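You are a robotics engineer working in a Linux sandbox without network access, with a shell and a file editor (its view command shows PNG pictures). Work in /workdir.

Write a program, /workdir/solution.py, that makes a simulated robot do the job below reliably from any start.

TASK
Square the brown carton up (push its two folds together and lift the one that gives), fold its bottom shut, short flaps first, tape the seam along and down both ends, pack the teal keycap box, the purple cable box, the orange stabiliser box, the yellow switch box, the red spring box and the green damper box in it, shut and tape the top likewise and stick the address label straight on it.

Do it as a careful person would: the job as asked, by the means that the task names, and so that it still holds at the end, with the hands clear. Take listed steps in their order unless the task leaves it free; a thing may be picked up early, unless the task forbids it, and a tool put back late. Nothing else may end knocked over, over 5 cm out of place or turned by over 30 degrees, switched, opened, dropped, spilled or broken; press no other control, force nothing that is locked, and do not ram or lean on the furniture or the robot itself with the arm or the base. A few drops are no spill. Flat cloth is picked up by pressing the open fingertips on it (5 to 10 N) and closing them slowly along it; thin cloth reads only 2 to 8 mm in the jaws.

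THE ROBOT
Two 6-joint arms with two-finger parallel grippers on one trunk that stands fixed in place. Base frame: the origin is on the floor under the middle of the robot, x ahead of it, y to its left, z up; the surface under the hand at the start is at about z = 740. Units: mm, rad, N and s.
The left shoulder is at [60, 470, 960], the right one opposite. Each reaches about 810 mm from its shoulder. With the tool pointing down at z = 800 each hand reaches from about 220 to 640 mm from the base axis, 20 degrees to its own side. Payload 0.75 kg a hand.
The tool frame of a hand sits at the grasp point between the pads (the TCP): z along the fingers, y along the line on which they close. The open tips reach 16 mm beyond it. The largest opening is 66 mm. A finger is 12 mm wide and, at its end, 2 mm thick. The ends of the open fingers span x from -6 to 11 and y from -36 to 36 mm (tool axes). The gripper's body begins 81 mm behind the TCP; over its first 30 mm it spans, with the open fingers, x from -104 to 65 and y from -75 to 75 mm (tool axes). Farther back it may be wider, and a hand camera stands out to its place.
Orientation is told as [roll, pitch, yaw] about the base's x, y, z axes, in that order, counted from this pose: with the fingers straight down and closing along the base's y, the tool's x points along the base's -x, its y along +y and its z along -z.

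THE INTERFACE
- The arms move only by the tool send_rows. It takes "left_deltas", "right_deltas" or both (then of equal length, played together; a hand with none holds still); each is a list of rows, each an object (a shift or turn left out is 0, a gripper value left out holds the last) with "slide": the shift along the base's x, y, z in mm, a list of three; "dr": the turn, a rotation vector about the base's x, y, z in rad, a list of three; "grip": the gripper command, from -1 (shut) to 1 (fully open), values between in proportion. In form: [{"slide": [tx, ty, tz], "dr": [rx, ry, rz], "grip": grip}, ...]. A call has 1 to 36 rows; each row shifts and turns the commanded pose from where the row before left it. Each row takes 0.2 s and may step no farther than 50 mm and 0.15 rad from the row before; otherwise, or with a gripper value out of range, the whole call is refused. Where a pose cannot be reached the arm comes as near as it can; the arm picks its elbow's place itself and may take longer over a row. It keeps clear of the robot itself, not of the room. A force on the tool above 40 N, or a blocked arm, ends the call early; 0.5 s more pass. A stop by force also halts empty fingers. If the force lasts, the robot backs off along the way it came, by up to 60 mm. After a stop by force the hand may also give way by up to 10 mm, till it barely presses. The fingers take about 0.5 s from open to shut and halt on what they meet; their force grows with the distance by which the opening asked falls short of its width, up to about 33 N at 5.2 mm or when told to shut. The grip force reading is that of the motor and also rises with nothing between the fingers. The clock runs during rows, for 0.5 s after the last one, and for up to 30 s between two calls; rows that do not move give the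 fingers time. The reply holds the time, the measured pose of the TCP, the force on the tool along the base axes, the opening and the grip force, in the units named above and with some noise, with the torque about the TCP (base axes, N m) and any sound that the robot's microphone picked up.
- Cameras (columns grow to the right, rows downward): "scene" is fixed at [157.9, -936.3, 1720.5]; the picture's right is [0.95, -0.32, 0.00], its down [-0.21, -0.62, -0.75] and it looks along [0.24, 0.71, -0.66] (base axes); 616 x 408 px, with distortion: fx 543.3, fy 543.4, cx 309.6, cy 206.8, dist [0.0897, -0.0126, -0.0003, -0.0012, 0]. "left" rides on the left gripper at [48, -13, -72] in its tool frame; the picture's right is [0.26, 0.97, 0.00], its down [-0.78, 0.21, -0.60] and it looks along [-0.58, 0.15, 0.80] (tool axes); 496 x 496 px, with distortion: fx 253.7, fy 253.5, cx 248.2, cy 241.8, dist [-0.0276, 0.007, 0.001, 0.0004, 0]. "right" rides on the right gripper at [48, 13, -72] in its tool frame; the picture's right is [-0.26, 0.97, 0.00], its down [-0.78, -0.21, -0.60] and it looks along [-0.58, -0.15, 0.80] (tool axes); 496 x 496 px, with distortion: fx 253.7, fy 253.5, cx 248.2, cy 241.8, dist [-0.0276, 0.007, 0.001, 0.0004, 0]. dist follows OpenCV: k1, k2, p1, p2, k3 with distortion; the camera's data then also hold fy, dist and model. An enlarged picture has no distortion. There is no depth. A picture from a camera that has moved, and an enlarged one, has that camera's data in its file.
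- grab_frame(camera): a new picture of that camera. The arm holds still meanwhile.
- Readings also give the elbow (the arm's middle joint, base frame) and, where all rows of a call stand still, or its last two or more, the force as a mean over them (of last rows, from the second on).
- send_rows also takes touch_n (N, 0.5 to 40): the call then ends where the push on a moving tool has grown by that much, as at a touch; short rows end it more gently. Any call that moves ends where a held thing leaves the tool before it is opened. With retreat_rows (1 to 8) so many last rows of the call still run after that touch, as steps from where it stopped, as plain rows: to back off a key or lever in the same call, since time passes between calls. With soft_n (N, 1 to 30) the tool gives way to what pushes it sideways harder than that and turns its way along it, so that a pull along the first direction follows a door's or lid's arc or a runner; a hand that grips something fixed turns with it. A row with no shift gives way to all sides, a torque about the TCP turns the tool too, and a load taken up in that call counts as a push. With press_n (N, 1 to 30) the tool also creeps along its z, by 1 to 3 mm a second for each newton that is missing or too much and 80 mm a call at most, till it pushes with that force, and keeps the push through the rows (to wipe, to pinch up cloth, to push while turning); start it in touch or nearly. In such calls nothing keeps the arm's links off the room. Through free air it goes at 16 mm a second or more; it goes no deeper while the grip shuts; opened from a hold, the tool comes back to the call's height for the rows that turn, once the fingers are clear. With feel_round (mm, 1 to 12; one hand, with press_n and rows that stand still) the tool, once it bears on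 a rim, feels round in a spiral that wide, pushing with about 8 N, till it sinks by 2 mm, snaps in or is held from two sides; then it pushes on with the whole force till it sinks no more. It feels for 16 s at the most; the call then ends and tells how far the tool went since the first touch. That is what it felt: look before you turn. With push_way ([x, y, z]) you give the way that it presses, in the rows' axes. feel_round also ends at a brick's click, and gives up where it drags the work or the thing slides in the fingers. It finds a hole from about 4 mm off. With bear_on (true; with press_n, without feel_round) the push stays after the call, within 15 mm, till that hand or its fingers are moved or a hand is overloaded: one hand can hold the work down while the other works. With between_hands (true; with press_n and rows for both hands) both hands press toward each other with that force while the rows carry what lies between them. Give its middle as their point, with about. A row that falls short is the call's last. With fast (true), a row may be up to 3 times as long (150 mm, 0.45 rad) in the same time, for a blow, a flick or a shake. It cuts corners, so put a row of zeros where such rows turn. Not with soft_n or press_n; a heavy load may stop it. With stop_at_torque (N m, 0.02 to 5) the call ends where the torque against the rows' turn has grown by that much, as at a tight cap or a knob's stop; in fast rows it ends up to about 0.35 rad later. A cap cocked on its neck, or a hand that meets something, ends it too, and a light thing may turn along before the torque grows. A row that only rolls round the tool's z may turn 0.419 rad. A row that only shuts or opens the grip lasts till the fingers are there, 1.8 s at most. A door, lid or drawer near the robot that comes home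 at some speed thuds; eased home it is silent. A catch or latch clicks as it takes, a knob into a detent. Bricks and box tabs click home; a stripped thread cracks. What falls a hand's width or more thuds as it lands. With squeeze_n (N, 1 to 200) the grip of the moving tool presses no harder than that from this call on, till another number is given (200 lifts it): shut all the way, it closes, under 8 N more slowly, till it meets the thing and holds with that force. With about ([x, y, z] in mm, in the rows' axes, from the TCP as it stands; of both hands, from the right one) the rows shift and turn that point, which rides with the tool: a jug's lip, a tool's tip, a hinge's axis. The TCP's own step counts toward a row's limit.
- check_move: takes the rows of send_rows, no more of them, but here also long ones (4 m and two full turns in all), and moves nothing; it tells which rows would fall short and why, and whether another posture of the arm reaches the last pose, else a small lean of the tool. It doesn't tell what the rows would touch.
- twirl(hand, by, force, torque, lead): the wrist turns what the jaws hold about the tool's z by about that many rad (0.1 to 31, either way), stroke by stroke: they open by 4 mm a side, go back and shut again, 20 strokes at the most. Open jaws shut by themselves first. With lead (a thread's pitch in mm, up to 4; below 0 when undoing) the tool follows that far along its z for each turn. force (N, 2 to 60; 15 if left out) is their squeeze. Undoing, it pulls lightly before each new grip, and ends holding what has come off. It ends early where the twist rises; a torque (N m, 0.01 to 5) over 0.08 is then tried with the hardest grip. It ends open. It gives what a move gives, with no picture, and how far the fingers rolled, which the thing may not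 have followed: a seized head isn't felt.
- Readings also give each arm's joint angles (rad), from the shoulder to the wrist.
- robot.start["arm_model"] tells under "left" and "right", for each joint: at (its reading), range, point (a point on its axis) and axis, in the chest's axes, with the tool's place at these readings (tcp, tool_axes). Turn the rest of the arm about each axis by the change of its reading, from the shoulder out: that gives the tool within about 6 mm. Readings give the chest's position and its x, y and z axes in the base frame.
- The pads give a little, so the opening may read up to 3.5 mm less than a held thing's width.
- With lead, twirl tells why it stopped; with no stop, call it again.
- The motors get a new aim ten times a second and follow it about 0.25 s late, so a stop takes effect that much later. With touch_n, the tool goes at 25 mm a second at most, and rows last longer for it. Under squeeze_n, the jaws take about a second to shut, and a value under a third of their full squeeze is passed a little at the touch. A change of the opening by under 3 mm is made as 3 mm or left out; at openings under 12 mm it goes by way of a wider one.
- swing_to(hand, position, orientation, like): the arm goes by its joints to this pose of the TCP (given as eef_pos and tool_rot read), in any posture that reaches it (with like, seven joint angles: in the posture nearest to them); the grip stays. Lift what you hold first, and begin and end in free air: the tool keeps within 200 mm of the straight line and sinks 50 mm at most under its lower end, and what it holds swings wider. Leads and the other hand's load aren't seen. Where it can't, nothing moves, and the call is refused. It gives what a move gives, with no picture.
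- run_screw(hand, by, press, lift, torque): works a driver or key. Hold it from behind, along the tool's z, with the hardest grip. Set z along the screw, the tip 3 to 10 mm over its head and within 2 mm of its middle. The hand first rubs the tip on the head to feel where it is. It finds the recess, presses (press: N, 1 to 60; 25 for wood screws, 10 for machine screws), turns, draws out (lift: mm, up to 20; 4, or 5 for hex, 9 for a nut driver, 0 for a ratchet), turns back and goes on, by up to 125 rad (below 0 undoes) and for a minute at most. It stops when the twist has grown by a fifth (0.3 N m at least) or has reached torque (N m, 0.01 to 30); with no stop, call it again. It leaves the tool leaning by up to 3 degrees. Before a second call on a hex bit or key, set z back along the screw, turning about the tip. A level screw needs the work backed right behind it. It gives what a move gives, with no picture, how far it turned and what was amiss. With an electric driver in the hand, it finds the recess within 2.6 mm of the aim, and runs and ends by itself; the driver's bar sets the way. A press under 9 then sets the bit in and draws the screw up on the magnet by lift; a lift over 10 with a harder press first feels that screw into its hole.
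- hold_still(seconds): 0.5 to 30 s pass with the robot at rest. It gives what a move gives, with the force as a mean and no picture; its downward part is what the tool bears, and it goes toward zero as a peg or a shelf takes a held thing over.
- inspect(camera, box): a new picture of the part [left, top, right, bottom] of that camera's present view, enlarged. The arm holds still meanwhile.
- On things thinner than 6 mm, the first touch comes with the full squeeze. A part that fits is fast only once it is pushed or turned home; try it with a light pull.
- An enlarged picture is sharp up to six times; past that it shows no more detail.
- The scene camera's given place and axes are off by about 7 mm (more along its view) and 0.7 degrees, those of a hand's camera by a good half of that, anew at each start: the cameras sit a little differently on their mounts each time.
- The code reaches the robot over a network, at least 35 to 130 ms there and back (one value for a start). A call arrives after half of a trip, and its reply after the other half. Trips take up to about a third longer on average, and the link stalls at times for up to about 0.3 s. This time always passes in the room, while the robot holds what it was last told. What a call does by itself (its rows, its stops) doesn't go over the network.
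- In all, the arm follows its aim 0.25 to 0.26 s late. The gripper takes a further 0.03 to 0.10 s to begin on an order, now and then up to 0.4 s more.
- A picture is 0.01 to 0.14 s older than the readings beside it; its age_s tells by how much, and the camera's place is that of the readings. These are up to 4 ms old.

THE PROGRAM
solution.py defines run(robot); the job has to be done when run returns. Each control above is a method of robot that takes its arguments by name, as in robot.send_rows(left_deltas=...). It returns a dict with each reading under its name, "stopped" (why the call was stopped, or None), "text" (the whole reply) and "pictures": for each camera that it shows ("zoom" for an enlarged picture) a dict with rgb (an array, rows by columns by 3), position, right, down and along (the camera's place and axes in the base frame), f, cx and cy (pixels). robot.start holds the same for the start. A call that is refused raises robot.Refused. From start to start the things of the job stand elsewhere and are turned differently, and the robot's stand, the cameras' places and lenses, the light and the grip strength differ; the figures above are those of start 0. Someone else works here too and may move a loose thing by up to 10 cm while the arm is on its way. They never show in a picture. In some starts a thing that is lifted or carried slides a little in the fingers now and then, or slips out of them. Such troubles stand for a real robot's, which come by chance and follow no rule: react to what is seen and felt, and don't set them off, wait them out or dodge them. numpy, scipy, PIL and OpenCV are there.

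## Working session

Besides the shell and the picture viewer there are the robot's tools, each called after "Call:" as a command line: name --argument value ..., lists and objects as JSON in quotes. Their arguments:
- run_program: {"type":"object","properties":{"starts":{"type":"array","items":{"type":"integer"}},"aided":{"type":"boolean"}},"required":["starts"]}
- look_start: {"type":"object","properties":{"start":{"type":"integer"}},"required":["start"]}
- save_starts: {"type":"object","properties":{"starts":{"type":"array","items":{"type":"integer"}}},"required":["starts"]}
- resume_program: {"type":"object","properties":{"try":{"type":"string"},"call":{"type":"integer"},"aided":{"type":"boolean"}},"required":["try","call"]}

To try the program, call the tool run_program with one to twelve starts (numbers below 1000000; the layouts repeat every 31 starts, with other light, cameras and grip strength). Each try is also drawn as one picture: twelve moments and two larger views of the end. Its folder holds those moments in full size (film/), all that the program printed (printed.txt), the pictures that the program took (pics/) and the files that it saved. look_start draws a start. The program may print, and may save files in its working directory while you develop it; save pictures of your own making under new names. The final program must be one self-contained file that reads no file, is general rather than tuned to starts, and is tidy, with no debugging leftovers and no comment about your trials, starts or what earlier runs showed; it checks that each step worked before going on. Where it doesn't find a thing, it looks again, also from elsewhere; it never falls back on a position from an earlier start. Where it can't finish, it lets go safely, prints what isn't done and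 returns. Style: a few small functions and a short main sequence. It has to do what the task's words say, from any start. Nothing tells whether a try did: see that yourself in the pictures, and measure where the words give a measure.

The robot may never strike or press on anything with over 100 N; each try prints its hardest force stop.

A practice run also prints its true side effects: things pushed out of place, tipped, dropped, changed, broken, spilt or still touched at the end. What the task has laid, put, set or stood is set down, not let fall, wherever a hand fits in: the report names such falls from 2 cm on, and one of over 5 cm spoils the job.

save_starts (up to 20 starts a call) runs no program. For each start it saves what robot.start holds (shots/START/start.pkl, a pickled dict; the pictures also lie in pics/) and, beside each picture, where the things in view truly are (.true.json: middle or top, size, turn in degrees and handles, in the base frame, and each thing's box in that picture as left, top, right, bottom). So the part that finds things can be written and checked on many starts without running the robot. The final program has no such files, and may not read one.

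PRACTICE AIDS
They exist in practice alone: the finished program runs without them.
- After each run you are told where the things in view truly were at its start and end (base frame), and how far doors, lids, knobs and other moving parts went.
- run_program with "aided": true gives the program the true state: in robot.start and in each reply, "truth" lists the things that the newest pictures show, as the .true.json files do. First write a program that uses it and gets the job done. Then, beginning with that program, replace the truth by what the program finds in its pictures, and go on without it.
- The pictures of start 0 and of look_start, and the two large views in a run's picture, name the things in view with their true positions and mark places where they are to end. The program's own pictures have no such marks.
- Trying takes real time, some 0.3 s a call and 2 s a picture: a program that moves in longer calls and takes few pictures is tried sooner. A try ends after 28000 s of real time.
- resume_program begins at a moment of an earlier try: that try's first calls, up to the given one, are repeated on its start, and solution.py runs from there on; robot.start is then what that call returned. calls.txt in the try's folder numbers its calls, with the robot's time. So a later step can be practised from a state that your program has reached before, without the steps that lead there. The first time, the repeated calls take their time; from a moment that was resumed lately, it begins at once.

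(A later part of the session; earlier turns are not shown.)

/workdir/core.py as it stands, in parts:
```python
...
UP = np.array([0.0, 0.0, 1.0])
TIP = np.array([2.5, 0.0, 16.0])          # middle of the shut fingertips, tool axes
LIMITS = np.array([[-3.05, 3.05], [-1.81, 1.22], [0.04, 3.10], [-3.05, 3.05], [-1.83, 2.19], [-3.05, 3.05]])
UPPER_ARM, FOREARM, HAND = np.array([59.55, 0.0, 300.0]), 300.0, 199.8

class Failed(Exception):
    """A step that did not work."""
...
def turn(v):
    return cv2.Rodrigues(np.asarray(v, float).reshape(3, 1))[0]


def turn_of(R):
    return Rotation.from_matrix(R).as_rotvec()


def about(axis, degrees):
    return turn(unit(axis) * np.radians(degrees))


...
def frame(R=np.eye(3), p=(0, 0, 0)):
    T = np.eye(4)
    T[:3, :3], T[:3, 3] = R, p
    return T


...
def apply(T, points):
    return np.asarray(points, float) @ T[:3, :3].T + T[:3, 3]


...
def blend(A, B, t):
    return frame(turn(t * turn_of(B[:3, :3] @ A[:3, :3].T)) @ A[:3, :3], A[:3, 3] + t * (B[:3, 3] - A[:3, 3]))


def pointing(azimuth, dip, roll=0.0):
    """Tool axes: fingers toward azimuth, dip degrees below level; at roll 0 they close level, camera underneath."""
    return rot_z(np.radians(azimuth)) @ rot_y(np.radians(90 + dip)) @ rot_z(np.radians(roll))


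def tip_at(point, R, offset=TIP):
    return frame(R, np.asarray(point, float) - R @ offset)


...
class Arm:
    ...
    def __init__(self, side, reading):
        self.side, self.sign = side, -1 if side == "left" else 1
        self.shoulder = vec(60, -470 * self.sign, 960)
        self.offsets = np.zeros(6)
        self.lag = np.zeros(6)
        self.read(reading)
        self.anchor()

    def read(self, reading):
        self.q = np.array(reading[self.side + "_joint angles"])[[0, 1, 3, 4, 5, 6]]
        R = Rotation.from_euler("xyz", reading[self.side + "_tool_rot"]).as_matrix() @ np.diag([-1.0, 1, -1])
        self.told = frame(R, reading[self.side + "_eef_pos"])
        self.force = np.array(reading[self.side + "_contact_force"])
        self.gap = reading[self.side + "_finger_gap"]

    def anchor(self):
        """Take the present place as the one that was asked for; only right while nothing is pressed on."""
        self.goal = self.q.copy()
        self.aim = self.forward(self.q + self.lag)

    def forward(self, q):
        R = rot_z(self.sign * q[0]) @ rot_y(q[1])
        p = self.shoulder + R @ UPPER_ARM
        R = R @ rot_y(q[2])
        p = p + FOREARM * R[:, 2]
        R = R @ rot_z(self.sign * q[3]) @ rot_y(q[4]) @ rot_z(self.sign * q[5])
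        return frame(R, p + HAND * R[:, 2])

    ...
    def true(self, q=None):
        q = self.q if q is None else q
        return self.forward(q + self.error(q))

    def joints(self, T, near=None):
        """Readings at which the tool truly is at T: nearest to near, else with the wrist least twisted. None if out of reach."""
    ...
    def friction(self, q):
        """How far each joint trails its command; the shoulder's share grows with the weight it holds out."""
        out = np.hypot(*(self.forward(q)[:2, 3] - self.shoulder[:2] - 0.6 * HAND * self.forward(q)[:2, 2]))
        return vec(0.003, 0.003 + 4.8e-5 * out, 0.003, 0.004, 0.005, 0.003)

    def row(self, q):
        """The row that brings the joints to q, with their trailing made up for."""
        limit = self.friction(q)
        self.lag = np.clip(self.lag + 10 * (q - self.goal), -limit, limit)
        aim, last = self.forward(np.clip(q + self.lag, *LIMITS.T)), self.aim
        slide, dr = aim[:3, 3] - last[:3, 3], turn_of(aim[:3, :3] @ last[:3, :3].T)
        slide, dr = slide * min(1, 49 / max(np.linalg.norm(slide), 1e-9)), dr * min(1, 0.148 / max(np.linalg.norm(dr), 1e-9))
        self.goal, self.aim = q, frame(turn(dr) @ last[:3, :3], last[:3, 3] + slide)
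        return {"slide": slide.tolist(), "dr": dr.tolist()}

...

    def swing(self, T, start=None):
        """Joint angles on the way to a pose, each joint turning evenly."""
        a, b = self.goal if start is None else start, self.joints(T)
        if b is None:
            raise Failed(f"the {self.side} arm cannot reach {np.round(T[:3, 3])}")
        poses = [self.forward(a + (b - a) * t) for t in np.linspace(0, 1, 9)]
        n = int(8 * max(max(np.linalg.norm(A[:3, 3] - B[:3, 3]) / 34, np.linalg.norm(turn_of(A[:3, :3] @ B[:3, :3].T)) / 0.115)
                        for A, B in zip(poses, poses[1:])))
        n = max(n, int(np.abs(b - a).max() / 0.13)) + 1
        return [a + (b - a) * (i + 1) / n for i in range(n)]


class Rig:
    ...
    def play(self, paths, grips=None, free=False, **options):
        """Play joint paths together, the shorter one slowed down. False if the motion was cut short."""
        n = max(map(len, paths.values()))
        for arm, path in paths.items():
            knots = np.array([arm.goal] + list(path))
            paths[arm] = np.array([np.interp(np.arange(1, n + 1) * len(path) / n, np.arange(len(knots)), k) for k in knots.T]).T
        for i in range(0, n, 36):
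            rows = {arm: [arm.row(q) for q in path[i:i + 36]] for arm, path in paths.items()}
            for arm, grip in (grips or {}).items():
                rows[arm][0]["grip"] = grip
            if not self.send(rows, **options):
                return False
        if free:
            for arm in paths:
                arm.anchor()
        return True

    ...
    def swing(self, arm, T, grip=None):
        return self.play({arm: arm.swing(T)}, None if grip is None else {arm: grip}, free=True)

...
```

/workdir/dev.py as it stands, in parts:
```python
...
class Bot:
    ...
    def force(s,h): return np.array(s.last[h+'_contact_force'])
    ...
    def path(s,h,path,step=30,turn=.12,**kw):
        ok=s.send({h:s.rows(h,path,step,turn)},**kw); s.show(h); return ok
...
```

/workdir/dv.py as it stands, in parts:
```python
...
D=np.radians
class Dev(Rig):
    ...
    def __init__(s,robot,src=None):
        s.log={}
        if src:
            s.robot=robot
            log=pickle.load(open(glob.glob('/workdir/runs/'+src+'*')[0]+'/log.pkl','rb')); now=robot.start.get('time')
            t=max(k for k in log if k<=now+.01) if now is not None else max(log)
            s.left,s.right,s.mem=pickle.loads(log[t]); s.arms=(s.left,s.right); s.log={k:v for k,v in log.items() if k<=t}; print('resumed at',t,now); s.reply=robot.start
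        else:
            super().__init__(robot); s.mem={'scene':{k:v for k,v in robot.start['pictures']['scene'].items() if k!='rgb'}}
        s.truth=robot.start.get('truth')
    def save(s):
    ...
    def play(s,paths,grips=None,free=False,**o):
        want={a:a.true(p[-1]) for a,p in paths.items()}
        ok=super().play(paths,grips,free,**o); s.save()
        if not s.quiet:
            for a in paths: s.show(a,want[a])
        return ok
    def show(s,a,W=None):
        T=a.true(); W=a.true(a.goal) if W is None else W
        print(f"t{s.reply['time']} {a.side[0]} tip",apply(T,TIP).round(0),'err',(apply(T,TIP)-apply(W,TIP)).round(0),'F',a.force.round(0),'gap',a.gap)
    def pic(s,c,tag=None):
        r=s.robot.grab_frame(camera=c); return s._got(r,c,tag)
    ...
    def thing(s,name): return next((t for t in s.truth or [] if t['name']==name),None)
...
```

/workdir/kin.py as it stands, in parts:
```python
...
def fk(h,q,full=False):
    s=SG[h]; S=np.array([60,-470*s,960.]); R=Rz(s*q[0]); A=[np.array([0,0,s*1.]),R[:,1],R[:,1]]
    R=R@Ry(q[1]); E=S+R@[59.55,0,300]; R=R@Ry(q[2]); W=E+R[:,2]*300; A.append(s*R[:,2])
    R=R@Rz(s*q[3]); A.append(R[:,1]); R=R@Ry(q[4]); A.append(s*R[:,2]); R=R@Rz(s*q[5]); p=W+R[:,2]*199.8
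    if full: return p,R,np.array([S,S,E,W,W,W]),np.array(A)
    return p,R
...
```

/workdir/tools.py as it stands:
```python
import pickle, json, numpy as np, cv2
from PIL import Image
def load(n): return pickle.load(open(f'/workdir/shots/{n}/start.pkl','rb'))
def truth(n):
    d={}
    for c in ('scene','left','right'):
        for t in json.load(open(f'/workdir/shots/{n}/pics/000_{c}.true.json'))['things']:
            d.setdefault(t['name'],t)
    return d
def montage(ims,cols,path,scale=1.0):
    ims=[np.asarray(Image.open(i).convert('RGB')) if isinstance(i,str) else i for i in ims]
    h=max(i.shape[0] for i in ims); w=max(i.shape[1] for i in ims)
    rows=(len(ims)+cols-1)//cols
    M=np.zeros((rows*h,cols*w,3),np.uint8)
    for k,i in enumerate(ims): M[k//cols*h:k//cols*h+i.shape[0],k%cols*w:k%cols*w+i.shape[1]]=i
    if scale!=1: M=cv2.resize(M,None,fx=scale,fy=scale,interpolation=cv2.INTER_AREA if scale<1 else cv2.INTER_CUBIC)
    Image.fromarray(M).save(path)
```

View /workdir/tmp/m.png

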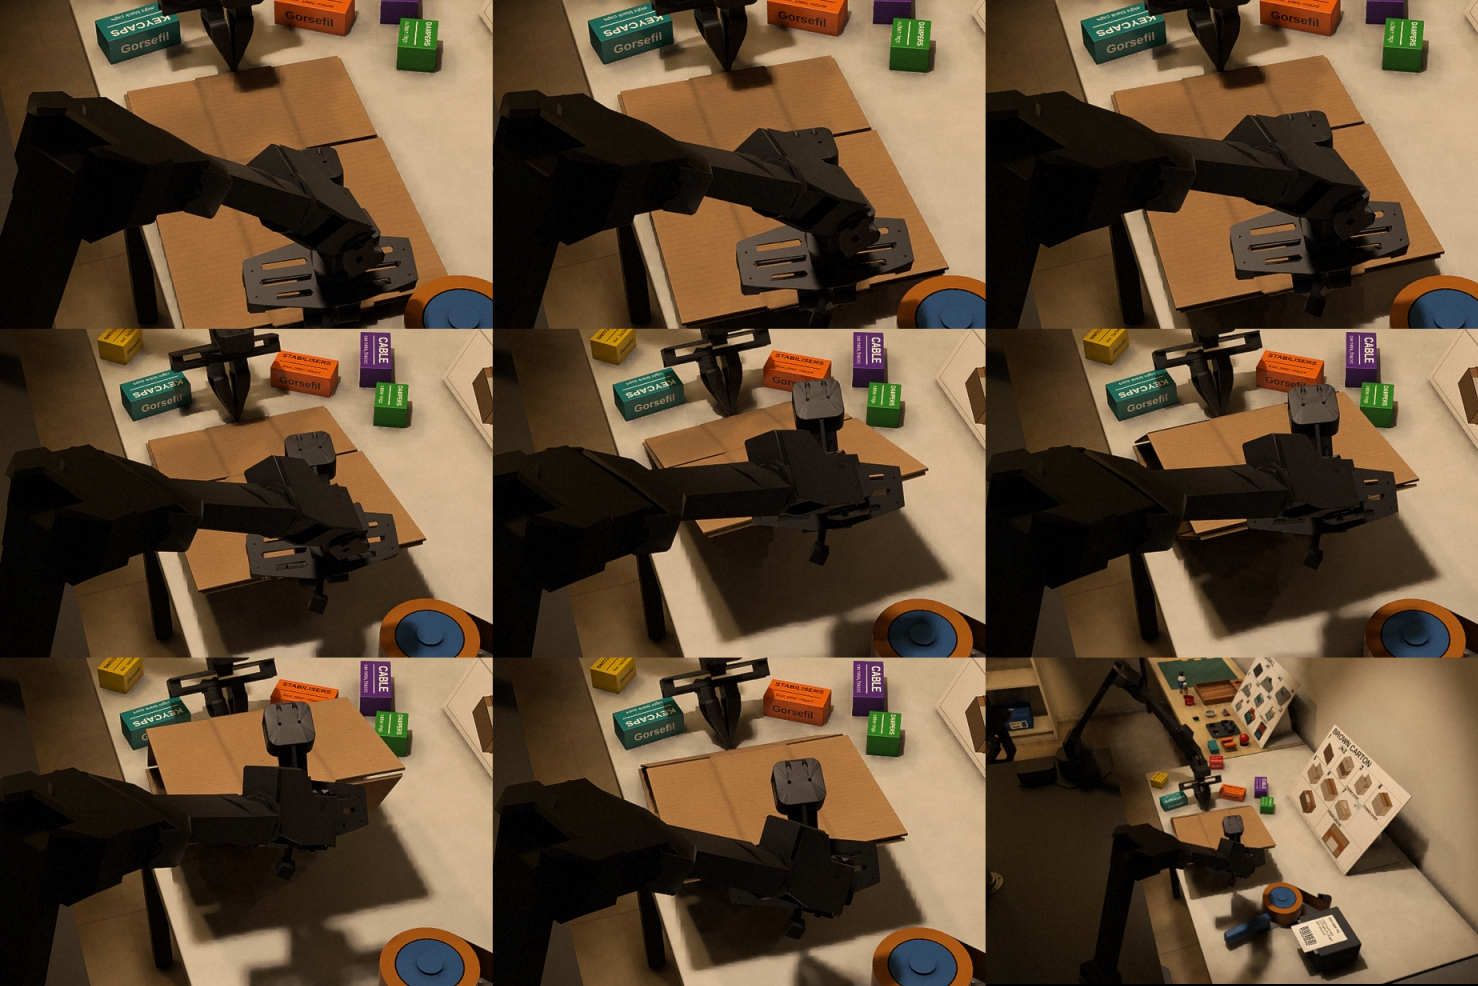

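```bash
cd /workdir; cat > tmp/k.py <<'E'
import sys; sys.path.insert(0,'/workdir')
from dv import *
import kin
X=[];Y=[]
for r in ('009','011','012'):
    log=pickle.load(open(glob.glob(f'/workdir/runs/{r}*')[0]+'/log.pkl','rb'))
    for t,v in log.items():
        for a in pickle.loads(v)[:2]:
            if np.linalg.norm(a.force)<20: continue
            x,R,P,A=kin.fk(a.side,a.q,True); x=x+R@TIP
            tau=np.cross(A,x-P)@a.force/1000
            X.append(tau); Y.append(a.q-a.goal)
X=np.array(X);Y=np.array(Y)
for j in range(6):
    c=(X[:,j]@Y[:,j])/(X[:,j]@X[:,j]); print(j,'K',round(1/c,1),'res mrad',(np.std(Y[:,j]-c*X[:,j])*1000).round(1),'rms',(np.sqrt(np.mean(Y[:,j]**2))*1000).round(1),len(X))
E
python3 tmp/k.py
```

```text
0 K 157.5 res mrad 4.9 rms 48.9 28
1 K 380.9 res mrad 6.7 rms 11.9 28
2 K 438.2 res mrad 5.8 rms 13.9 28
3 K 76.0 res mrad 11.1 rms 33.6 28
4 K 369.1 res mrad 5.9 rms 8.9 28
5 K 13.9 res mrad 10.1 rms 10.4 28
```

```bash
cd /workdir; python3 - <<'E'
s=open('core.py').read()
s=s.replace('''UPPER_ARM, FOREARM''','''STIFFNESS = np.array([157.0, 280, 400, 76, 330, 40]) * 1000          # N mm a radian
UPPER_ARM, FOREARM''',1)
s=s.replace('''        self.lag = np.zeros(6)
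        self.read''','''        self.lag = np.zeros(6)
        self.point = TIP
        self.read''')
s=s.replace('''        self.goal = self.q.copy()
''','''        self.goal, self.push, self.sent = self.q.copy(), np.zeros(3), self.q.copy()
''')
a=s.index('    def row(self, q):'); b=s.index('    def swing(self, T, start=None):')
s=s[:a]+'''    def give(self, q, push):
        """How far the soft joints yield when the working point pushes with this force."""
        if not push.any():
            return np.zeros(6)
        moved = np.array([apply(self.forward(q + d), self.point) for d in 1e-4 * np.eye(6)])
        return (moved - apply(self.forward(q), self.point)) @ push / 1e-4 / STIFFNESS

    def row(self, state):
        """The row that brings the joints to state[:6] and the push to state[6:], with their trailing made up for."""
        self.goal, self.push = state[:6], state[6:]
        q, limit = self.goal + self.give(self.goal, self.push), self.friction(self.goal)
        self.lag = np.clip(self.lag + 10 * (q - self.sent), -limit, limit)
        aim, last = self.forward(np.clip(q + self.lag, *LIMITS.T)), self.aim
        slide, dr = aim[:3, 3] - last[:3, 3], turn_of(aim[:3, :3] @ last[:3, :3].T)
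        slide, dr = slide * min(1, 49 / max(np.linalg.norm(slide), 1e-9)), dr * min(1, 0.148 / max(np.linalg.norm(dr), 1e-9))
        self.sent, self.aim = q, frame(turn(dr) @ last[:3, :3], last[:3, 3] + slide)
        return {"slide": slide.tolist(), "dr": dr.tolist()}

    def line(self, poses, step=20.0, start=None):
        """States along straight lines through the poses, one for each row. A pose may come as (pose, push)."""
        state = np.r_[self.goal, self.push] if start is None else start
        q, pushed, path = state[:6], state[6:], []
        last = self.true(q)
        for pose in poses:
            T, push = (pose[0], np.asarray(pose[1], float)) if isinstance(pose, tuple) else (pose, np.zeros(3))
            n = int(max(np.linalg.norm(T[:3, 3] - last[:3, 3]) / step, np.linalg.norm(push - pushed) / step,
                        np.linalg.norm(turn_of(T[:3, :3] @ last[:3, :3].T)) / min(0.11, step / 150))) + 1
            for t in np.arange(1, n + 1) / n:
                q = self.joints(blend(last, T, t), q)
                if q is None:
                    raise Failed(f"the {self.side} arm cannot reach {np.round(T[:3, 3])}")
                path.append(np.r_[q, pushed + t * (push - pushed)])
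            last, pushed = T, push
        return path

'''+s[b:]
s=s.replace("a, b = self.goal if start is None else start, self.joints(T)","a, b = self.goal if start is None else start[:6], self.joints(T)")
s=s.replace("return [a + (b - a) * (i + 1) / n for i in range(n)]","return [np.r_[a + (b - a) * (i + 1) / n, 0, 0, 0] for i in range(n)]")
s=s.replace("np.array([arm.goal] + list(path))","np.array([np.r_[arm.goal, arm.push]] + list(path))")
open('core.py','w').write(s)
s=open('dv.py').read()
s=s.replace("a.true(p[-1])","a.true(p[-1][:6])")
s=s.replace("s.reply=robot.start\n        else","s.reply=robot.start\n            for a in s.arms:\n                if not hasattr(a,'push'): a.push=np.zeros(3); a.sent=a.goal.copy(); a.point=TIP\n        else")
open('dv.py','w').write(s)
E
cat > solution.py <<'E'
import sys; sys.path.insert(0,'/workdir')
from dv import *
def run(robot):
    b=Dev(robot,'011'); L,R=b.arms; b.quiet=True
    for dl,rl,dr,rr in ((55,90,60,90),(55,90,60,0),(70,90,75,90),(75,0,55,0),(65,0,55,0),(80,0,80,0),(60,90,80,0),(85,90,55,90)):
        b.pic('scene'); c=b.thing('brown carton'); C=frame(about(UP,c['yaw']+90),[*c['centre'][:2],0])
        Q=C[:3,:3]; RL,RR=Q@pointing(-90,dl,-rl),Q@pointing(90,dr,rr); Y=Q[:,1]
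        P=lambda y,z: apply(C,[0,y,z])
        zl=740+(6 if rl==0 else 2)*np.cos(D(dl)); zr=742+(6 if rr==0 else 2)*np.cos(D(dr))
        b.play({L:L.swing(tip_at(P(130,790),RL)),R:R.swing(tip_at(P(-290,790),RR))},free=True)
        b.play({L:L.line([(tip_at(P(130,zl),RL),[0,0,-3])],10),R:R.line([tip_at(P(-290,zr),RR)],10)})
        b.play({L:L.line([(tip_at(P(118,zl),RL),-8*Y-3*UP)],4),R:R.line([(tip_at(P(-278,zr),RR),8*Y)],4)})
        b.show(L); b.show(R); o=[]
        for f in (8,13,18,23,28,33):
            b.play({L:L.line([(tip_at(P(118,zl),RL),-f*Y-3*UP)],4),R:R.line([(tip_at(P(-278,zr+28),RR),f*Y)],4)})
            b.pic('scene'); w=(b.thing('brown carton left wall') or b.thing('brown carton right wall'))['now']; o.append((int(L.force@Y),int(-R.force@Y),int(apply(R.true(),TIP)[2]),w))
            if w>4: break
        print((dl,rl,dr,rr),o)
        b.play({L:L.line([tip_at(P(120,zl),RL),tip_at(P(130,zl),RL),tip_at(P(130,800),RL)],10),R:R.line([tip_at(P(-282,zr),RR),tip_at(P(-295,zr),RR),tip_at(P(-295,800),RR)],10)},free=True)
        b.pic('scene'); b.state()
E
T=9.2 python3 dry.py | tail -1
```

```text
dry ok 130.6
```

Call:
resume_program --try "011_start0" --call 4 --aided true

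```text
start 0: the program ran to its end; ended at 124 s after 106 calls; force stops 0; side effects: none; picture: runs/013_start0/film.png
truly, at the start (base frame, mm): brown carton middle [476.0, 90.0, 742.0], turned -90.0 degrees; teal keycap box middle [350.0, 297.0, 758.0], turned -171.0 degrees; brown carton inside top [434.0, 90.0, 823.0], turned -90.0 degrees; purple cable box middle [675.0, 276.0, 758.0], turned -111.0 degrees; orange stabiliser box middle [565.0, 276.0, 758.0], turned -35.0 degrees; yellow switch box middle [327.0, 436.0, 758.0], turned 48.0 degrees; red spring box middle [566.0, 486.0, 758.0], turned 163.0 degrees; green damper box middle [657.0, 169.0, 758.0], turned -115.0 degrees; address label middle [561.0, -400.0, 815.0], turned -90.0 degrees; brown carton back bottom flap middle [387.0, -70.0, 751.0], turned to 0.0 degrees (shut 90.0, open 0.0); brown carton front bottom flap middle [387.0, 90.0, 742.0], turned to 0.0 degrees (shut 90.0, open 0.0); brown carton left bottom flap middle [391.0, 125.0, 748.0], turned to 0.0 degrees (shut 90.0, open 0.0); brown carton right bottom flap middle [391.0, -105.0, 745.0], turned to -0.0 degrees (shut 90.0, open 0.0); brown carton back wall middle [476.0, -70.0, 751.0], turned to 178.0 degrees (shut 90.0, open 0.0); brown carton left wall middle [476.0, 125.0, 748.0], turned to 2.0 degrees (shut 90.0, open 0.0); brown carton right wall middle [476.0, -105.0, 745.0], turned to 2.0 degrees (shut 90.0, open 0.0)
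truly, at the end (base frame, mm): brown carton middle [426.0, 45.0, 742.0], turned -82.0 degrees; teal keycap box middle [350.0, 297.0, 758.0], turned -171.0 degrees; brown carton inside top [385.0, 39.0, 823.0], turned -82.0 degrees; purple cable box middle [675.0, 276.0, 758.0], turned -111.0 degrees; orange stabiliser box middle [565.0, 276.0, 758.0], turned -35.0 degrees; yellow switch box middle [327.0, 436.0, 758.0], turned 48.0 degrees; red spring box middle [566.0, 486.0, 758.0], turned 163.0 degrees; green damper box middle [657.0, 169.0, 758.0], turned -115.0 degrees; address label middle [561.0, -400.0, 815.0], turned -90.0 degrees; blue tape gun middle [511.0, -293.0, 769.0], turned 9.0 degrees; brown carton left wall middle [422.0, 80.0, 748.0], turned to 2.0 degrees (shut 90.0, open 0.0); brown carton right wall middle [452.0, -149.0, 745.0], turned to 2.0 degrees (shut 90.0, open 0.0); brown carton left top flap middle [506.0, 91.0, 748.0], turned to 0.1 degrees (shut 90.0, open 0.0); brown carton left bottom flap middle [338.0, 68.0, 748.0], turned to 0.1 degrees (shut 90.0, open 0.0); brown carton right bottom flap middle [368.0, -160.0, 745.0], turned to 0.1 degrees (shut 90.0, open 0.0); brown carton back wall middle [447.0, -114.0, 751.0], turned to 178.0 degrees (shut 90.0, open 0.0)
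truly, parts that move: brown carton back bottom flap turns from 90 (shut) to 0 (open) degrees: 0 at the start, 0 to 0.2 on the way, 0.2 at the end; brown carton front bottom flap turns from 90 (shut) to 0 (open) degrees: 0 at the start, 0 to 0.1 on the way, 0.1 at the end; brown carton left bottom flap turns from 90 (shut) to 0 (open) degrees: 0 at the start, 0 to 0.1 on the way, 0.1 at the end; brown carton right bottom flap turns from 90 (shut) to 0 (open) degrees: -0 at the start, -0 to 0.1 on the way, 0.1 at the end; brown carton back wall turns from 90 (shut) to 0 (open) degrees: 178 at the start, 165.4 to 178 on the way, 178 at the end; brown carton left wall turns from 90 (shut) to 0 (open) degrees: 2 at the start, 2 to 14.7 on the way, 2 at the end; brown carton right wall turns from 90 (shut) to 0 (open) degrees: 2 at the start, 2 to 13.3 on the way, 2 at the end; brown carton left top flap turns from 90 (shut) to 0 (open) degrees: 0 at the start, 0 to 0.1 on the way, 0.1 at the end
l tip [424. 201. 738.] err [-7. -4. -3.] F [-6.  5.  4.] gap 0.0
t15.0 r tip [ 408. -187.  746.] err [-2.  4.  3.] F [-4. -6.  8.] gap 0.0
(55, 90, 60, 90) [(4, 0, 774, 2.0), (12, 7, 775, 2.0), (15, 13, 776, 2.0), (19, 18, 776, 2.0), (23, 24, 776, 13.9)]
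     bw=178 carton [431, 86, 742] yaw -94.0 tilt 0 lbf=0 ltf=0 lw=2 rbf=0 rw=2
t31.1 l tip [435. 200. 740.] err [-4. -4. -1.] F [-6.  8.  4.] gap 0.0
t31.1 r tip [ 410. -190.  746.] err [-2.  1.  1.] F [-6. -9.  3.] gap 0.0
(55, 90, 60, 0) [(8, 5, 775, 2.7), (12, 10, 776, 10.9)]
     carton [434, 88, 742] yaw -94.0 tilt 0 lbf=0 ltf=0 lw=2 rbf=0 rtf=0 rw=2
t44.3 l tip [436. 204. 739.] err [-7. -1. -1.] F [-4. 10.  3.] gap 0.0
t44.3 r tip [ 413. -188.  744.] err [-2.  1.  2.] F [ -8. -12.   4.] gap 0.0
(70, 90, 75, 90) [(8, 5, 774, 2.0), (14, 15, 776, 2.0), (20, 18, 776, 2.0), (25, 23, 776, 2.0), (28, 28, 777, 14.7)]
     bw=178 carton [438, 89, 742] yaw -94.0 tilt 0 lbf=0 ltf=0 lw=2 rtf=0 rw=2
t61.3 l tip [439. 207. 739.] err [-8.  0. -3.] F [-8. 13.  3.] gap 0.0
t61.3 r tip [ 417. -189.  746.] err [-2. -0.  1.] F [ -7. -14.   7.] gap 0.0
(75, 0, 55, 0) [(11, 4, 777, 5.5)]
     bw=178 carton [439, 90, 742] yaw -94.0 tilt 0 fbf=0 lbf=0 ltf=0 lw=2 rbf=0
t70.8 l tip [443. 208. 740.] err [-4.  1. -3.] F [-7. 10.  6.] gap 0.0
t70.8 r tip [ 418. -185.  746.] err [-1.  2.  1.] F [-6. -9.  6.] gap 0.0
(65, 0, 55, 0) [(10, 6, 775, 4.2)]
     bw=178 carton [444, 90, 742] yaw -94.0 tilt 0 fbf=0 lbf=0 ltf=0 lw=2 rbf=0
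t81.1 l tip [451. 211. 739.] err [-2.  3. -2.] F [-7. 16.  5.] gap 0.0
t81.1 r tip [ 423. -190.  742.] err [-2. -2. -1.] F [ -8. -16.   4.] gap 0.0
(80, 0, 80, 0) [(13, 11, 771, 2.0), (16, 16, 773, 2.0), (19, 21, 773, 13.4)]
     bw=178 carton [457, 92, 742] yaw -94.0 tilt 0 lbf=0 ltf=0 lw=2 rbf=0 rw=2
t95.0 l tip [460. 211. 738.] err [-5.  1. -3.] F [-7. 11.  4.] gap 0.0
t95.0 r tip [ 435. -185.  744.] err [-3.  0.  1.] F [ -8. -13.   3.] gap 0.0
(60, 90, 80, 0) [(2, 0, 777, 2.0), (2, 1, 781, 2.0), (0, 0, 783, 2.0), (1, -2, 786, 2.0), (1, 0, 787, 2.0), (1, 0, 789, 2.0)]
     bbf=0 btf=0 bw=178 carton [428, 44, 742] yaw -83.0 tilt 0 ltf=0 rbf=0 rw=2
t112.8 l tip [410. 162. 739.] err [-4.  1. -2.] F [-9. 16. 11.] gap 0.0
t112.8 r tip [ 459. -226.  744.] err [-3.  6.  1.] F [-4. -6.  5.] gap 0.0
(85, 90, 55, 90) [(12, 2, 775, 2.0), (15, 9, 775, 2.0), (15, 15, 776, 2.0), (19, 20, 777, 2.0), (28, 25, 778, 2.0), (29, 29, 778, 2.0)]
     bw=178 carton [426, 45, 742] yaw -82.0 tilt 0 lbf=0 ltf=0 lw=2 rbf=0 rw=2
```

```bash
cd /workdir; head -18 runs/013*/printed.txt
```

```text
resumed at 9.2 9.2
t15.0 l tip [424. 201. 738.] err [-7. -4. -3.] F [-6.  5.  4.] gap 0.0
t15.0 r tip [ 408. -187.  746.] err [-2.  4.  3.] F [-4. -6.  8.] gap 0.0
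(55, 90, 60, 90) [(4, 0, 774, 2.0), (12, 7, 775, 2.0), (15, 13, 776, 2.0), (19, 18, 776, 2.0), (23, 24, 776, 13.9)]
     bw=178 carton [431, 86, 742] yaw -94.0 tilt 0 lbf=0 ltf=0 lw=2 rbf=0 rw=2
t31.1 l tip [435. 200. 740.] err [-4. -4. -1.] F [-6.  8.  4.] gap 0.0
t31.1 r tip [ 410. -190.  746.] err [-2.  1.  1.] F [-6. -9.  3.] gap 0.0
(55, 90, 60, 0) [(8, 5, 775, 2.7), (12, 10, 776, 10.9)]
     carton [434, 88, 742] yaw -94.0 tilt 0 lbf=0 ltf=0 lw=2 rbf=0 rtf=0 rw=2
t44.3 l tip [436. 204. 739.] err [-7. -1. -1.] F [-4. 10.  3.] gap 0.0
t44.3 r tip [ 413. -188.  744.] err [-2.  1.  2.] F [ -8. -12.   4.] gap 0.0
(70, 90, 75, 90) [(8, 5, 774, 2.0), (14, 15, 776, 2.0), (20, 18, 776, 2.0), (25, 23, 776, 2.0), (28, 28, 777, 14.7)]
     bw=178 carton [438, 89, 742] yaw -94.0 tilt 0 lbf=0 ltf=0 lw=2 rtf=0 rw=2
t61.3 l tip [439. 207. 739.] err [-8.  0. -3.] F [-8. 13.  3.] gap 0.0
t61.3 r tip [ 417. -189.  746.] err [-2. -0.  1.] F [ -7. -14.   7.] gap 0.0
(75, 0, 55, 0) [(11, 4, 777, 5.5)]
     bw=178 carton [439, 90, 742] yaw -94.0 tilt 0 fbf=0 lbf=0 ltf=0 lw=2 rbf=0
t70.8 l tip [443. 208. 740.] err [-4.  1. -3.] F [-7. 10.  6.] gap 0.0
```

```bash
cd /workdir; ls; cat core.py
```

```text
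__pycache__
core.py
dev.py
dry.py
dv.py
kin.py
mm.py
pics
runs
shots
solution.py
start0
tmp
tools.py
import numpy as np
import cv2
from scipy.optimize import least_squares
from scipy.spatial.transform import Rotation

TABLE = 740.0
UP = np.array([0.0, 0.0, 1.0])
TIP = np.array([2.5, 0.0, 16.0])          # middle of the shut fingertips, tool axes
LIMITS = np.array([[-3.05, 3.05], [-1.81, 1.22], [0.04, 3.10], [-3.05, 3.05], [-1.83, 2.19], [-3.05, 3.05]])
STIFFNESS = np.array([157.0, 280, 400, 76, 330, 40]) * 1000          # N mm a radian
UPPER_ARM, FOREARM, HAND = np.array([59.55, 0.0, 300.0]), 300.0, 199.8


class Failed(Exception):
    """A step that did not work."""


# ---------------------------------------------------------------- geometry

def vec(*values):
    return np.array(values, float)


def unit(v):
    return np.asarray(v, float) / np.linalg.norm(v)


def turn(v):
    return cv2.Rodrigues(np.asarray(v, float).reshape(3, 1))[0]


def turn_of(R):
    return Rotation.from_matrix(R).as_rotvec()


def about(axis, degrees):
    return turn(unit(axis) * np.radians(degrees))


def rot_y(a):
    c, s = np.cos(a), np.sin(a)
    return np.array([[c, 0, s], [0, 1, 0], [-s, 0, c]])


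def rot_z(a):
    c, s = np.cos(a), np.sin(a)
    return np.array([[c, -s, 0], [s, c, 0], [0, 0, 1]])


def frame(R=np.eye(3), p=(0, 0, 0)):
    T = np.eye(4)
    T[:3, :3], T[:3, 3] = R, p
    return T


def inverse(T):
    return frame(T[:3, :3].T, -T[:3, :3].T @ T[:3, 3])


def apply(T, points):
    return np.asarray(points, float) @ T[:3, :3].T + T[:3, 3]


def shifted(T, v):
    return frame(T[:3, :3], T[:3, 3] + v)


def blend(A, B, t):
    return frame(turn(t * turn_of(B[:3, :3] @ A[:3, :3].T)) @ A[:3, :3], A[:3, 3] + t * (B[:3, 3] - A[:3, 3]))


def pointing(azimuth, dip, roll=0.0):
    """Tool axes: fingers toward azimuth, dip degrees below level; at roll 0 they close level, camera underneath."""
    return rot_z(np.radians(azimuth)) @ rot_y(np.radians(90 + dip)) @ rot_z(np.radians(roll))


def tip_at(point, R, offset=TIP):
    return frame(R, np.asarray(point, float) - R @ offset)


# ---------------------------------------------------------------- the arms

class Arm:
    """One arm: its kinematics, how they err, and where it was last told to be."""

    def __init__(self, side, reading):
        self.side, self.sign = side, -1 if side == "left" else 1
        self.shoulder = vec(60, -470 * self.sign, 960)
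        self.offsets = np.zeros(6)
        self.lag = np.zeros(6)
        self.point = TIP
        self.read(reading)
        self.anchor()

    def read(self, reading):
        self.q = np.array(reading[self.side + "_joint angles"])[[0, 1, 3, 4, 5, 6]]
        R = Rotation.from_euler("xyz", reading[self.side + "_tool_rot"]).as_matrix() @ np.diag([-1.0, 1, -1])
        self.told = frame(R, reading[self.side + "_eef_pos"])
        self.force = np.array(reading[self.side + "_contact_force"])
        self.gap = reading[self.side + "_finger_gap"]

    def anchor(self):
        """Take the present place as the one that was asked for; only right while nothing is pressed on."""
        self.goal, self.push, self.sent = self.q.copy(), np.zeros(3), self.q.copy()
        self.aim = self.forward(self.q + self.lag)

    def forward(self, q):
        R = rot_z(self.sign * q[0]) @ rot_y(q[1])
        p = self.shoulder + R @ UPPER_ARM
        R = R @ rot_y(q[2])
        p = p + FOREARM * R[:, 2]
        R = R @ rot_z(self.sign * q[3]) @ rot_y(q[4]) @ rot_z(self.sign * q[5])
        return frame(R, p + HAND * R[:, 2])

    def solutions(self, T):
        """Joint angles for a pose, with the wrist bent either way."""
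        d = T[:3, 3] - HAND * T[:3, 2] - self.shoulder
        upper, crank = np.linalg.norm(UPPER_ARM), np.arctan2(UPPER_ARM[0], UPPER_ARM[2])
        c = (d @ d - upper ** 2 - FOREARM ** 2) / (2 * upper * FOREARM)
        if abs(c) > 0.995:
            return []
        bend, waist = np.arccos(c), np.arctan2(d[1], d[0])
        lean = np.arctan2(np.hypot(d[0], d[1]), d[2]) - np.arctan2(FOREARM * np.sin(bend), upper + FOREARM * c)
        M = (rot_z(waist) @ rot_y(lean + bend)).T @ T[:3, :3]
        return [vec(self.sign * waist, lean - crank, bend + crank, self.sign * np.arctan2(f * M[1, 2], f * M[0, 2]),
                    f * np.arccos(np.clip(M[2, 2], -1, 1)), self.sign * np.arctan2(f * M[2, 1], -f * M[2, 0]))
                for f in (1, -1)]

    def error(self, q):
        return self.offsets

    def true(self, q=None):
        q = self.q if q is None else q
        return self.forward(q + self.error(q))

    def joints(self, T, near=None):
        """Readings at which the tool truly is at T: nearest to near, else with the wrist least twisted. None if out of reach."""
        found = [q - self.error(q - self.error(q)) for q in self.solutions(T)]
        if near is not None and found:
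            for q in found:
                q[[3, 5]] += 2 * np.pi * np.round((near - q)[[3, 5]] / (2 * np.pi))
            found = [min(found, key=lambda q: np.abs(q - near).sum())]
        found = [q for q in found if (q > LIMITS[:, 0]).all() and (q < LIMITS[:, 1]).all()]
        return min(found, key=lambda q: abs(q[3]) + 0.5 * abs(q[5]), default=None)

    def friction(self, q):
        """How far each joint trails its command; the shoulder's share grows with the weight it holds out."""
        out = np.hypot(*(self.forward(q)[:2, 3] - self.shoulder[:2] - 0.6 * HAND * self.forward(q)[:2, 2]))
        return vec(0.003, 0.003 + 4.8e-5 * out, 0.003, 0.004, 0.005, 0.003)

    def give(self, q, push):
        """How far the soft joints yield when the working point pushes with this force."""
        if not push.any():
            return np.zeros(6)
        moved = np.array([apply(self.forward(q + d), self.point) for d in 1e-4 * np.eye(6)])
        return (moved - apply(self.forward(q), self.point)) @ push / 1e-4 / STIFFNESS

    def row(self, state):
        """The row that brings the joints to state[:6] and the push to state[6:], with their trailing made up for."""
        self.goal, self.push = state[:6], state[6:]
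        q, limit = self.goal + self.give(self.goal, self.push), self.friction(self.goal)
        self.lag = np.clip(self.lag + 10 * (q - self.sent), -limit, limit)
        aim, last = self.forward(np.clip(q + self.lag, *LIMITS.T)), self.aim
        slide, dr = aim[:3, 3] - last[:3, 3], turn_of(aim[:3, :3] @ last[:3, :3].T)
        slide, dr = slide * min(1, 49 / max(np.linalg.norm(slide), 1e-9)), dr * min(1, 0.148 / max(np.linalg.norm(dr), 1e-9))
        self.sent, self.aim = q, frame(turn(dr) @ last[:3, :3], last[:3, 3] + slide)
        return {"slide": slide.tolist(), "dr": dr.tolist()}

    def line(self, poses, step=20.0, start=None):
        """States along straight lines through the poses, one for each row. A pose may come as (pose, push)."""
        state = np.r_[self.goal, self.push] if start is None else start
        q, pushed, path = state[:6], state[6:], []
        last = self.true(q)
        for pose in poses:
            T, push = (pose[0], np.asarray(pose[1], float)) if isinstance(pose, tuple) else (pose, np.zeros(3))
            n = int(max(np.linalg.norm(T[:3, 3] - last[:3, 3]) / step, np.linalg.norm(push - pushed) / step,
                        np.linalg.norm(turn_of(T[:3, :3] @ last[:3, :3].T)) / min(0.11, step / 150))) + 1
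            for t in np.arange(1, n + 1) / n:
                q = self.joints(blend(last, T, t), q)
                if q is None:
                    raise Failed(f"the {self.side} arm cannot reach {np.round(T[:3, 3])}")
                path.append(np.r_[q, pushed + t * (push - pushed)])
            last, pushed = T, push
        return path

    def swing(self, T, start=None):
        """Joint angles on the way to a pose, each joint turning evenly."""
        a, b = self.goal if start is None else start[:6], self.joints(T)
        if b is None:
            raise Failed(f"the {self.side} arm cannot reach {np.round(T[:3, 3])}")
        poses = [self.forward(a + (b - a) * t) for t in np.linspace(0, 1, 9)]
        n = int(8 * max(max(np.linalg.norm(A[:3, 3] - B[:3, 3]) / 34, np.linalg.norm(turn_of(A[:3, :3] @ B[:3, :3].T)) / 0.115)
                        for A, B in zip(poses, poses[1:])))
        n = max(n, int(np.abs(b - a).max() / 0.13)) + 1
        return [np.r_[a + (b - a) * (i + 1) / n, 0, 0, 0] for i in range(n)]


class Rig:
    """The robot with its two arms."""

    def __init__(self, robot):
        self.robot = robot
        self.left, self.right = Arm("left", robot.start), Arm("right", robot.start)
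        self.arms = (self.left, self.right)
        self.reply = robot.start

    def send(self, rows, **options):
        self.reply = self.robot.send_rows(**{arm.side + "_deltas": r for arm, r in rows.items()}, **options)
        for arm in self.arms:
            arm.read(self.reply)
        cut = self.reply["stopped"] or "out of reach" in self.reply["text"]
        if cut:
            for arm in rows:
                arm.lag[:] = 0
                arm.anchor()
        return not cut

    def play(self, paths, grips=None, free=False, **options):
        """Play joint paths together, the shorter one slowed down. False if the motion was cut short."""
        n = max(map(len, paths.values()))
        for arm, path in paths.items():
            knots = np.array([np.r_[arm.goal, arm.push]] + list(path))
            paths[arm] = np.array([np.interp(np.arange(1, n + 1) * len(path) / n, np.arange(len(knots)), k) for k in knots.T]).T
        for i in range(0, n, 36):
            rows = {arm: [arm.row(q) for q in path[i:i + 36]] for arm, path in paths.items()}
            for arm, grip in (grips or {}).items():
                rows[arm][0]["grip"] = grip
            if not self.send(rows, **options):
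                return False
        if free:
            for arm in paths:
                arm.anchor()
        return True

    def go(self, arm, *poses, step=20.0, **options):
        return self.play({arm: arm.line(poses, step)}, **options)

    def swing(self, arm, T, grip=None):
        return self.play({arm: arm.swing(T)}, None if grip is None else {arm: grip}, free=True)

    def settle(self, arm, T):
        """Take up what is left of the way to T, in free air."""
        arm.anchor()
        return self.go(arm, T, free=True)

    def grip(self, arm, value, **options):
        self.send({arm: [{"grip": value}]}, **options)
        return arm.gap
```

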